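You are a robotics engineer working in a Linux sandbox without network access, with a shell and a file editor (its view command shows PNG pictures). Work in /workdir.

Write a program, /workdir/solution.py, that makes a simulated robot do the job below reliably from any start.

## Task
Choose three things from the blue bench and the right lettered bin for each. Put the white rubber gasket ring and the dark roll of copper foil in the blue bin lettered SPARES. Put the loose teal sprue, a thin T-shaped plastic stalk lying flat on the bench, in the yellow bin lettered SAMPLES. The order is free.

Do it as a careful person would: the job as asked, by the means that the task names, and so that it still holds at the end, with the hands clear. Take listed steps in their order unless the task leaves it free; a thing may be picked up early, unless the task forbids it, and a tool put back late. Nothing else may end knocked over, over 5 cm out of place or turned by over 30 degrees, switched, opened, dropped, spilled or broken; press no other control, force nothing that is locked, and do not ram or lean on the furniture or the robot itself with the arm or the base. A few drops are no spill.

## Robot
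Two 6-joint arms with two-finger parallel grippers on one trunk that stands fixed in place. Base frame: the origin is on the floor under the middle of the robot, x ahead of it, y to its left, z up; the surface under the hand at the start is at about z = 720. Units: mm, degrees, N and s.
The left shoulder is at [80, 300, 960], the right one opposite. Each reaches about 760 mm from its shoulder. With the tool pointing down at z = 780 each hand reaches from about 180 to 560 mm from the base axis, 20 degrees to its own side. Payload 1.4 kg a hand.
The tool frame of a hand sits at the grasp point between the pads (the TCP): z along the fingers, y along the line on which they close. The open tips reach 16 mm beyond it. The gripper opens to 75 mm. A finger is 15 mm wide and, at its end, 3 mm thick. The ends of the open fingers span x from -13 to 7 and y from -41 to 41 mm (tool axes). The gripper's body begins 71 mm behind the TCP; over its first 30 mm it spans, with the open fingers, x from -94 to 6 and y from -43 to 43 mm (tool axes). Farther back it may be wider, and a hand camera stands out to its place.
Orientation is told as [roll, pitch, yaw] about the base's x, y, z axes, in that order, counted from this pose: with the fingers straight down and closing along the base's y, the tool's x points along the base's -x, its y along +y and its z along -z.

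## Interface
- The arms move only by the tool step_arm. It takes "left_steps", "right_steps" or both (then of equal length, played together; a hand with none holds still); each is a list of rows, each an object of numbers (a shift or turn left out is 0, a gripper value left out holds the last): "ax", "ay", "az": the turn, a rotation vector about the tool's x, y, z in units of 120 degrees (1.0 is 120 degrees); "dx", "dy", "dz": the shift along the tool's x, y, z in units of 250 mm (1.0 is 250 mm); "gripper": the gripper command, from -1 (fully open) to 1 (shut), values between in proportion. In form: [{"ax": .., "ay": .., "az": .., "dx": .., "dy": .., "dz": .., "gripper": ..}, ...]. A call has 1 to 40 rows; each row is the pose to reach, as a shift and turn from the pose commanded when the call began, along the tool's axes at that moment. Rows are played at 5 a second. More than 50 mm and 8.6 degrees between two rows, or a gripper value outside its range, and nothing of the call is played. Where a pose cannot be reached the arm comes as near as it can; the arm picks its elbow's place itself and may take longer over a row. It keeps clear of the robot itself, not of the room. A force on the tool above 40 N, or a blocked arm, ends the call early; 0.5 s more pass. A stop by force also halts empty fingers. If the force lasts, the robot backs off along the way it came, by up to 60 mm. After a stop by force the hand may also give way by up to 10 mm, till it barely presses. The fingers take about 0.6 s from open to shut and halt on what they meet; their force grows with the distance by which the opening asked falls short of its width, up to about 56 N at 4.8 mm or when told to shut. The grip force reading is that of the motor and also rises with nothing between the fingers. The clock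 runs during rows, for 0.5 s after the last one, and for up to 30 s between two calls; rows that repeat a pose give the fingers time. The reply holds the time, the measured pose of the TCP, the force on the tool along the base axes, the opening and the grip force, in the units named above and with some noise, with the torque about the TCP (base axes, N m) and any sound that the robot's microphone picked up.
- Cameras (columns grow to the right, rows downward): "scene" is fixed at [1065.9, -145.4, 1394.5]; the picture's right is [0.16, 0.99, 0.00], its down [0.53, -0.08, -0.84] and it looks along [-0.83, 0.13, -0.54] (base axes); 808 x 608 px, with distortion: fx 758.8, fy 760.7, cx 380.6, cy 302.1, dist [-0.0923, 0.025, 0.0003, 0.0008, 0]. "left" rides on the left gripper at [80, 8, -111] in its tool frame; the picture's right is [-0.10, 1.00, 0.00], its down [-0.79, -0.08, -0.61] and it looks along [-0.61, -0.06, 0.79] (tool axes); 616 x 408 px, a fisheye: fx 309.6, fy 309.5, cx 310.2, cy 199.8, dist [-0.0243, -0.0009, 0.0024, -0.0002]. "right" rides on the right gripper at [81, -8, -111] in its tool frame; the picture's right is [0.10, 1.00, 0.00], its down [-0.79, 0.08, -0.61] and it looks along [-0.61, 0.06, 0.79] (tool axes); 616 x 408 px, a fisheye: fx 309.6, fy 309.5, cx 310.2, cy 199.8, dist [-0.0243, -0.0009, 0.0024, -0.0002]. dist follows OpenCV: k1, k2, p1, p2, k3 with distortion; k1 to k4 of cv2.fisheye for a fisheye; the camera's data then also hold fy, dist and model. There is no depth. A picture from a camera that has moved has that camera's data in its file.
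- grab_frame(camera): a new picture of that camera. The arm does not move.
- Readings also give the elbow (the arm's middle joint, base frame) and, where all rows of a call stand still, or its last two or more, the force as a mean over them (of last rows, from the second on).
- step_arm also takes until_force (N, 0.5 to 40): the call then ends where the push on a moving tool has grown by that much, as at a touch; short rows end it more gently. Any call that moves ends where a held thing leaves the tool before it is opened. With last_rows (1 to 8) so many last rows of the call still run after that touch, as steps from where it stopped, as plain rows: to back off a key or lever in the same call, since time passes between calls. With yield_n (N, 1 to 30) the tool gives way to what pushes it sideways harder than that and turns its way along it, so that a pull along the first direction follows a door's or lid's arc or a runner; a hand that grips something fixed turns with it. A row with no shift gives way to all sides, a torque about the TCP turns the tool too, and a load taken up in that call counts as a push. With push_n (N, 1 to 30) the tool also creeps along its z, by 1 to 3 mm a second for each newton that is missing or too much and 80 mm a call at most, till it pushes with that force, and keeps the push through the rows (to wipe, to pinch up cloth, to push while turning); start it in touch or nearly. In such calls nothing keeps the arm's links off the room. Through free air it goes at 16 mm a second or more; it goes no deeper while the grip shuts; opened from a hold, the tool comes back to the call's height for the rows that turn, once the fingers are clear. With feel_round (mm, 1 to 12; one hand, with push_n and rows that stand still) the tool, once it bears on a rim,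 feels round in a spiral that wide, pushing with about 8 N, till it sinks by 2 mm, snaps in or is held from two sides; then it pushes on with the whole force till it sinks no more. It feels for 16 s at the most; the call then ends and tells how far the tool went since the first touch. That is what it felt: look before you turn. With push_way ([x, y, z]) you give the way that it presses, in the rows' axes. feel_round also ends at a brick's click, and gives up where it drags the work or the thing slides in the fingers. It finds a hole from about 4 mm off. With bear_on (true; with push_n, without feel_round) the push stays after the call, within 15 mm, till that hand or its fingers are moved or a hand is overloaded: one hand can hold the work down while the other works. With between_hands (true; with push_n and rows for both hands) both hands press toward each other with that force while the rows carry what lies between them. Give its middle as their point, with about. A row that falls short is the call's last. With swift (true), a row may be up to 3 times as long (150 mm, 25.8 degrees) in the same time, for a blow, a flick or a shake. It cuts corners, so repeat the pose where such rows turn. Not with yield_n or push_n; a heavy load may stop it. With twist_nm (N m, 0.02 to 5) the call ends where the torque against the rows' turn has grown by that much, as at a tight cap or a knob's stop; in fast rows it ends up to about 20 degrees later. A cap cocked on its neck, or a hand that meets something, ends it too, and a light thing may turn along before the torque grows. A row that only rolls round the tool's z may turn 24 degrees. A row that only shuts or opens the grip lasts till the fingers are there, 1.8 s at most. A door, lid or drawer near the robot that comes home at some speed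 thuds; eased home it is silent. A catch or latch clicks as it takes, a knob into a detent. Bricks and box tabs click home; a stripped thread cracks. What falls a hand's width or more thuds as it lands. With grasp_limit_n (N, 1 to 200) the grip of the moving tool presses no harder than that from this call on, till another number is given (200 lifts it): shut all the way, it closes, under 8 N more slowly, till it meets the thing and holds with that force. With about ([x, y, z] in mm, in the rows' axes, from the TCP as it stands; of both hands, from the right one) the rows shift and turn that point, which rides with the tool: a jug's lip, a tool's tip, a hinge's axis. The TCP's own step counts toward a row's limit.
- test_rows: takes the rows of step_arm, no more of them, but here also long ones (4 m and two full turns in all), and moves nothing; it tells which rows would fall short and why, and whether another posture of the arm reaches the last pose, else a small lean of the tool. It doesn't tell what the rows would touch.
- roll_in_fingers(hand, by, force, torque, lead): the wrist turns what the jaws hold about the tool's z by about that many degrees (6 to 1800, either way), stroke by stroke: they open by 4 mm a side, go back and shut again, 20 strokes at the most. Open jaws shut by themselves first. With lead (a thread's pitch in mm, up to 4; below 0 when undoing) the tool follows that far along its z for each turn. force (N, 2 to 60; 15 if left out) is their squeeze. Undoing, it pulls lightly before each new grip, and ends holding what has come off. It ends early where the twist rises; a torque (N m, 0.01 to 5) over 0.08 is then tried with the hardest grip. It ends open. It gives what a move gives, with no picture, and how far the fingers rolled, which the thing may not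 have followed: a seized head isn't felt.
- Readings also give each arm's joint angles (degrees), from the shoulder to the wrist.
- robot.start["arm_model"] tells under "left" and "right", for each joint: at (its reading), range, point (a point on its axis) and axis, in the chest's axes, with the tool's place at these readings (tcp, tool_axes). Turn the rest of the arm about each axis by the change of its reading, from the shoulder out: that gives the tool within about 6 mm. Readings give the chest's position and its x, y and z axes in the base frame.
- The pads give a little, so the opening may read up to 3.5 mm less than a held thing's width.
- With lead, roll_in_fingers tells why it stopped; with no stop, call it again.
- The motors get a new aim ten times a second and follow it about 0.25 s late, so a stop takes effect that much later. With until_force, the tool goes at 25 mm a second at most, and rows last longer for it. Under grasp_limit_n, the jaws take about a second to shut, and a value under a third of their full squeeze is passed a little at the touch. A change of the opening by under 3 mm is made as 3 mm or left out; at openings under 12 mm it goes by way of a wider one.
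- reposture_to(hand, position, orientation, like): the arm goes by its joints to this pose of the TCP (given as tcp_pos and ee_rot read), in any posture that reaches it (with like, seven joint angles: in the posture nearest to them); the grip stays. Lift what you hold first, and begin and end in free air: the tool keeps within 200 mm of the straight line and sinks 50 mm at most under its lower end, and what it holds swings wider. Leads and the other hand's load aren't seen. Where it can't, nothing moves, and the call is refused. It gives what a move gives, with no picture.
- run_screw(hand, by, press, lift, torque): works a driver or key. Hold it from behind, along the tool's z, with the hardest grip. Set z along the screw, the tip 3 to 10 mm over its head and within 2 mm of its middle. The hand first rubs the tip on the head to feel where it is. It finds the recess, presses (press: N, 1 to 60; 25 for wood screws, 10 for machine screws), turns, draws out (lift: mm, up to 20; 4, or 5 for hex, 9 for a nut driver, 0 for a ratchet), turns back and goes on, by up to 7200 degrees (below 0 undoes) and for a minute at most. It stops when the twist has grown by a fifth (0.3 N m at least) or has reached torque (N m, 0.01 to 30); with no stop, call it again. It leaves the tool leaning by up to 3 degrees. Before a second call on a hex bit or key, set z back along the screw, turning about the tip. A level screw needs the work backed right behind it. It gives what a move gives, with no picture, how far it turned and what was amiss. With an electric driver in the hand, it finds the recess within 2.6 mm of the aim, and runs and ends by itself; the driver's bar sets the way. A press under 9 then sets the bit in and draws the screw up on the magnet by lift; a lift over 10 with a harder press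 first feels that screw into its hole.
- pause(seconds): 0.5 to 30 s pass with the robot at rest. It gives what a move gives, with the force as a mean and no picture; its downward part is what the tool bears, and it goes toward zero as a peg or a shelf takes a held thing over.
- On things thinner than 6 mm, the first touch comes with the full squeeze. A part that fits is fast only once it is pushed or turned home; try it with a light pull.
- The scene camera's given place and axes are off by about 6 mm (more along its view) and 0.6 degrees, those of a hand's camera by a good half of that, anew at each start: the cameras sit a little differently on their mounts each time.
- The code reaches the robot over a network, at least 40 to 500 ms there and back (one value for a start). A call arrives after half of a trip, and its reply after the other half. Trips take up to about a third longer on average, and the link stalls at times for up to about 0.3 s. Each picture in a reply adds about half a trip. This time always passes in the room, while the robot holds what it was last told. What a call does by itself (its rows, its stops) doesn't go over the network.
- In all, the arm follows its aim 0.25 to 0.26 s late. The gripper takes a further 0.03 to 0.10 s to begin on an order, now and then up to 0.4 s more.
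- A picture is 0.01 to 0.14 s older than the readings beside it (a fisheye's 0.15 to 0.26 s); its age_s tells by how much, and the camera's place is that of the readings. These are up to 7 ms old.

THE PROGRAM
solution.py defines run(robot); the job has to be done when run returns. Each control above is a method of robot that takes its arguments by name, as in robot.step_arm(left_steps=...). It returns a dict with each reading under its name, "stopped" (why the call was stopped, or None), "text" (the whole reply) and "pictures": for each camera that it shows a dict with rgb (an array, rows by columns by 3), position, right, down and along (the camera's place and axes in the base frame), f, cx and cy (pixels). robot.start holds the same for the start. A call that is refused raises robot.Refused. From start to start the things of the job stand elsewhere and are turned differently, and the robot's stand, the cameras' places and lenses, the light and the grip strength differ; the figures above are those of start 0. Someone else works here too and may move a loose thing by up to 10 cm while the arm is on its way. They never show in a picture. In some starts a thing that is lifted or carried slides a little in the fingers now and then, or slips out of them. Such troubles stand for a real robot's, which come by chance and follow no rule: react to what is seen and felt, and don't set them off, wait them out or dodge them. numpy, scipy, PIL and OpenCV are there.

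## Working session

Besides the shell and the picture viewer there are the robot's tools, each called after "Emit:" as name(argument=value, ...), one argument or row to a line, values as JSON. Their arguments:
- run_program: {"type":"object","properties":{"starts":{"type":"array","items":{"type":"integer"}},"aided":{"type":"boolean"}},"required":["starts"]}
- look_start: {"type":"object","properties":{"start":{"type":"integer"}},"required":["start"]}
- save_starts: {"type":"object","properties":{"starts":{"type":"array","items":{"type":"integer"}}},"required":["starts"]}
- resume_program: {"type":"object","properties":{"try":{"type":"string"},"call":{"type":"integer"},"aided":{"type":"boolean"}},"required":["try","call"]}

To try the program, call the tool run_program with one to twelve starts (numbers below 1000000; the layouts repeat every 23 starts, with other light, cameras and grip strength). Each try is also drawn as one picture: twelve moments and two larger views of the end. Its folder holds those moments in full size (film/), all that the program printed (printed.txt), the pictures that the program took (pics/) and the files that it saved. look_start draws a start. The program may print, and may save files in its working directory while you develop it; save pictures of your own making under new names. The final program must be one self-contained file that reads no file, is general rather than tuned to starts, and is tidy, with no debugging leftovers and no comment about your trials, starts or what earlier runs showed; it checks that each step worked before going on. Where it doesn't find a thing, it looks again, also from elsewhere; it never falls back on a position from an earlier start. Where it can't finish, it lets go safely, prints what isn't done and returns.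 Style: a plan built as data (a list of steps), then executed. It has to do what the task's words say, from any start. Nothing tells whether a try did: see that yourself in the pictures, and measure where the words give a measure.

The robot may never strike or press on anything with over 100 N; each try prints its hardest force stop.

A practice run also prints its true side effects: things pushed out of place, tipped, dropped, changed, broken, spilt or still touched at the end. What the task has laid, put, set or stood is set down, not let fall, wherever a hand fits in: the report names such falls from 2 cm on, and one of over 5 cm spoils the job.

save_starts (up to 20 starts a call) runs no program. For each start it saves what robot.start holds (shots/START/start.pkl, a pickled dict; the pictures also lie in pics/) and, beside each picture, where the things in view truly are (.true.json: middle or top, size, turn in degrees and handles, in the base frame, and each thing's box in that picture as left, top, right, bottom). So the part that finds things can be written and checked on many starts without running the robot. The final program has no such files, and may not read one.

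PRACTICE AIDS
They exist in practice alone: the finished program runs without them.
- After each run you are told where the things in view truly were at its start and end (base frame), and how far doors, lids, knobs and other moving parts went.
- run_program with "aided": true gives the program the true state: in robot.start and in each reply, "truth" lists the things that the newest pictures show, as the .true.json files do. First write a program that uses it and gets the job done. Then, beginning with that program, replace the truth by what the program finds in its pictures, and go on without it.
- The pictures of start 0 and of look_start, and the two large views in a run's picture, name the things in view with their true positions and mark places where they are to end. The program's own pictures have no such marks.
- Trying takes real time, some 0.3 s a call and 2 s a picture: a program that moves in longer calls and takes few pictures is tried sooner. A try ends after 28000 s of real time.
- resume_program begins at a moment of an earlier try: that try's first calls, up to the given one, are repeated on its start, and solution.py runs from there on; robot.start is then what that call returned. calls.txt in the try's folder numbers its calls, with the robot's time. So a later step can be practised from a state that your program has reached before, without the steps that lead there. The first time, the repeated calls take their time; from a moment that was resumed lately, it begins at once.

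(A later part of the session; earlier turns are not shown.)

```bash
cd /workdir; python3 - <<'E'
import numpy as np
# start: ring, spares(x,y,yaw), roll, sprue(x,y,yaw), samples(x,y,yaw), as reported at the end
D={2053:((424,179),(465,187,110),(514,186),(413,-377,-20),(420,-368,-20)),2054:((507,183),(502,238,168),(524,270),(386,-235,-76),(400,-231,-77)),
2055:((440,174),(487,194,94),(526,185),(468,-218,-84),(483,-215,-84)),2056:((549,170),(553,224,160),(578,257),(389,-239,-116),(405,-236,64)),
2057:((409,137),(464,162,-83),(498,152),(447,-241,-90),(459,-232,90)),2058:((434,81),(476,103,96),(522,93),(489,-367,-20),(497,-358,-20)),
2059:((452,243),(500,245,72),(542,257),(467,-250,-173),(467,-261,-172)),2060:((503,238),(525,181,-174),(544,159),(465,-280,-79),(478,-277,-79)),
2061:((512,164),(565,169,76),(595,187),(431,-330,-71),(446,-326,-71)),2062:((403,231),(461,241,-97),(497,246),(394,-234,-174),(417,-246,-174)),
2063:((500,238),(518,186,-179),(547,161),(487,-278,-91),(499,-279,-91)),2064:((497,150),(534,199,-56),(569,200),(449,-330,-123),(464,-337,-123)),
2066:((555,200),(554,253,163),(581,287),(465,-304,0),(464,-289,0)),2067:((445,160),(487,205,-63),(524,207),(487,-312,-19),(489,-298,-18)),
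2072:((495,225),(498,176,-8),(513,134),(510,-302,-147),(520,-310,-147)),2111:((321,521),(289,580,44),(288,603),(518,83,-131),(508,104,48))}
def m(p,b,r):
    a=np.radians(b[2]+90);d=np.subtract(p[:2],b[:2]);return min(108-abs(d@[np.cos(a),np.sin(a)]),68-abs(d@[-np.sin(a),np.cos(a)]))-r
R=[]
for s,(g,B,r,sp,Yb) in D.items():
    e=65*np.array([np.cos(np.radians(sp[2]+90)),np.sin(np.radians(sp[2]+90))])
    R.append((m(g,B,33),m(r,B,30),min(m(sp[:2]+k*e,Yb,17) for k in(-1,1))))
print('least room to a wall, mm (ring, roll, sprue):',np.min(R,0).round(0))
E
md5sum solution.py; cmp solution.py runs/037_start2111/solution.py && echo same
```

```text
least room to a wall, mm (ring, roll, sprue): [10.  9.  5.]
bd5db74bbb58669386dcc15c23fe8f90  solution.py
same
```

View /workdir/runs/037_start2066/film.png

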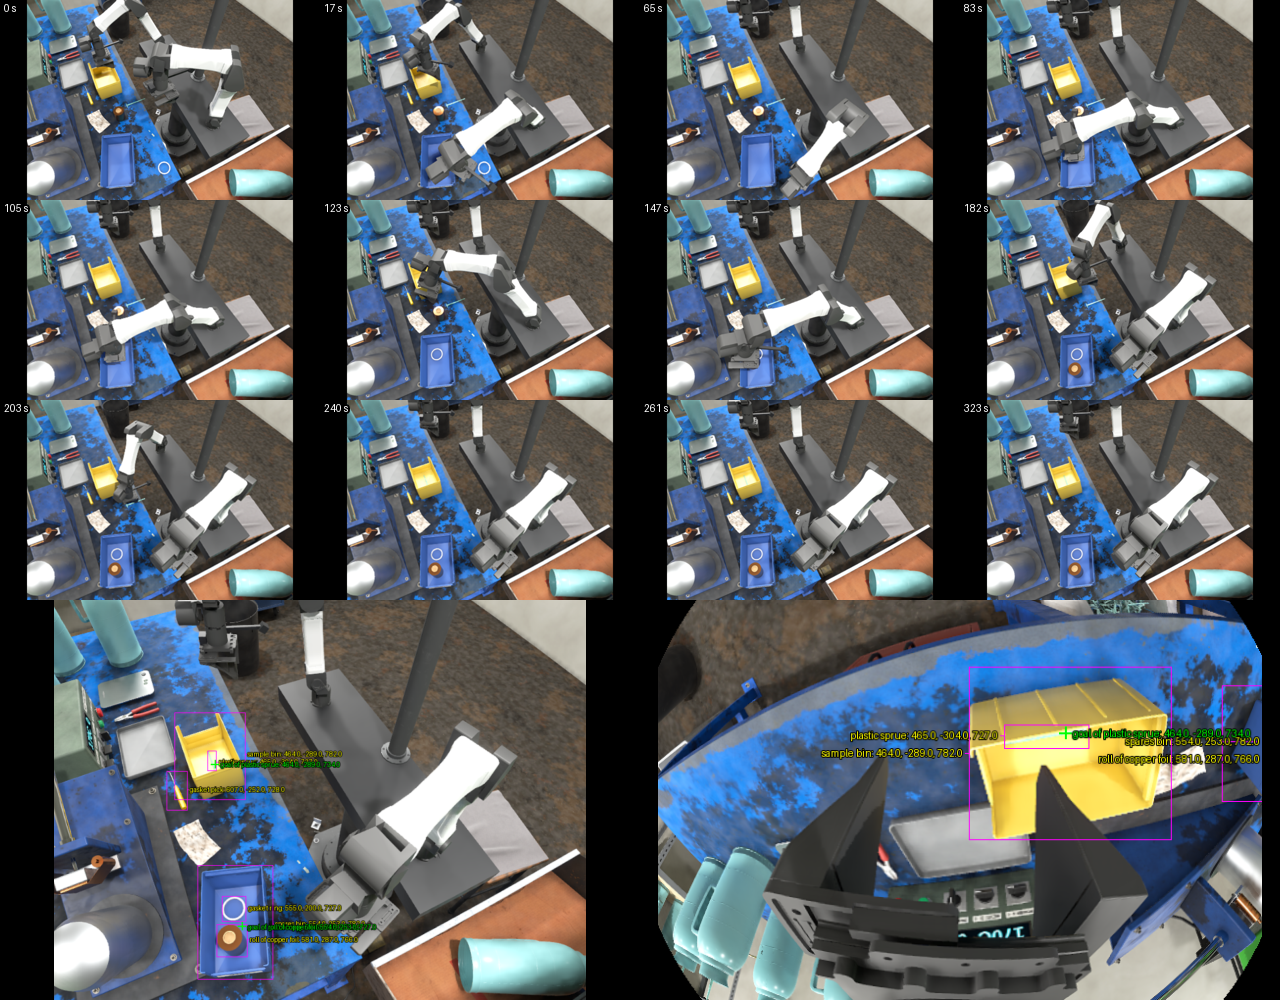

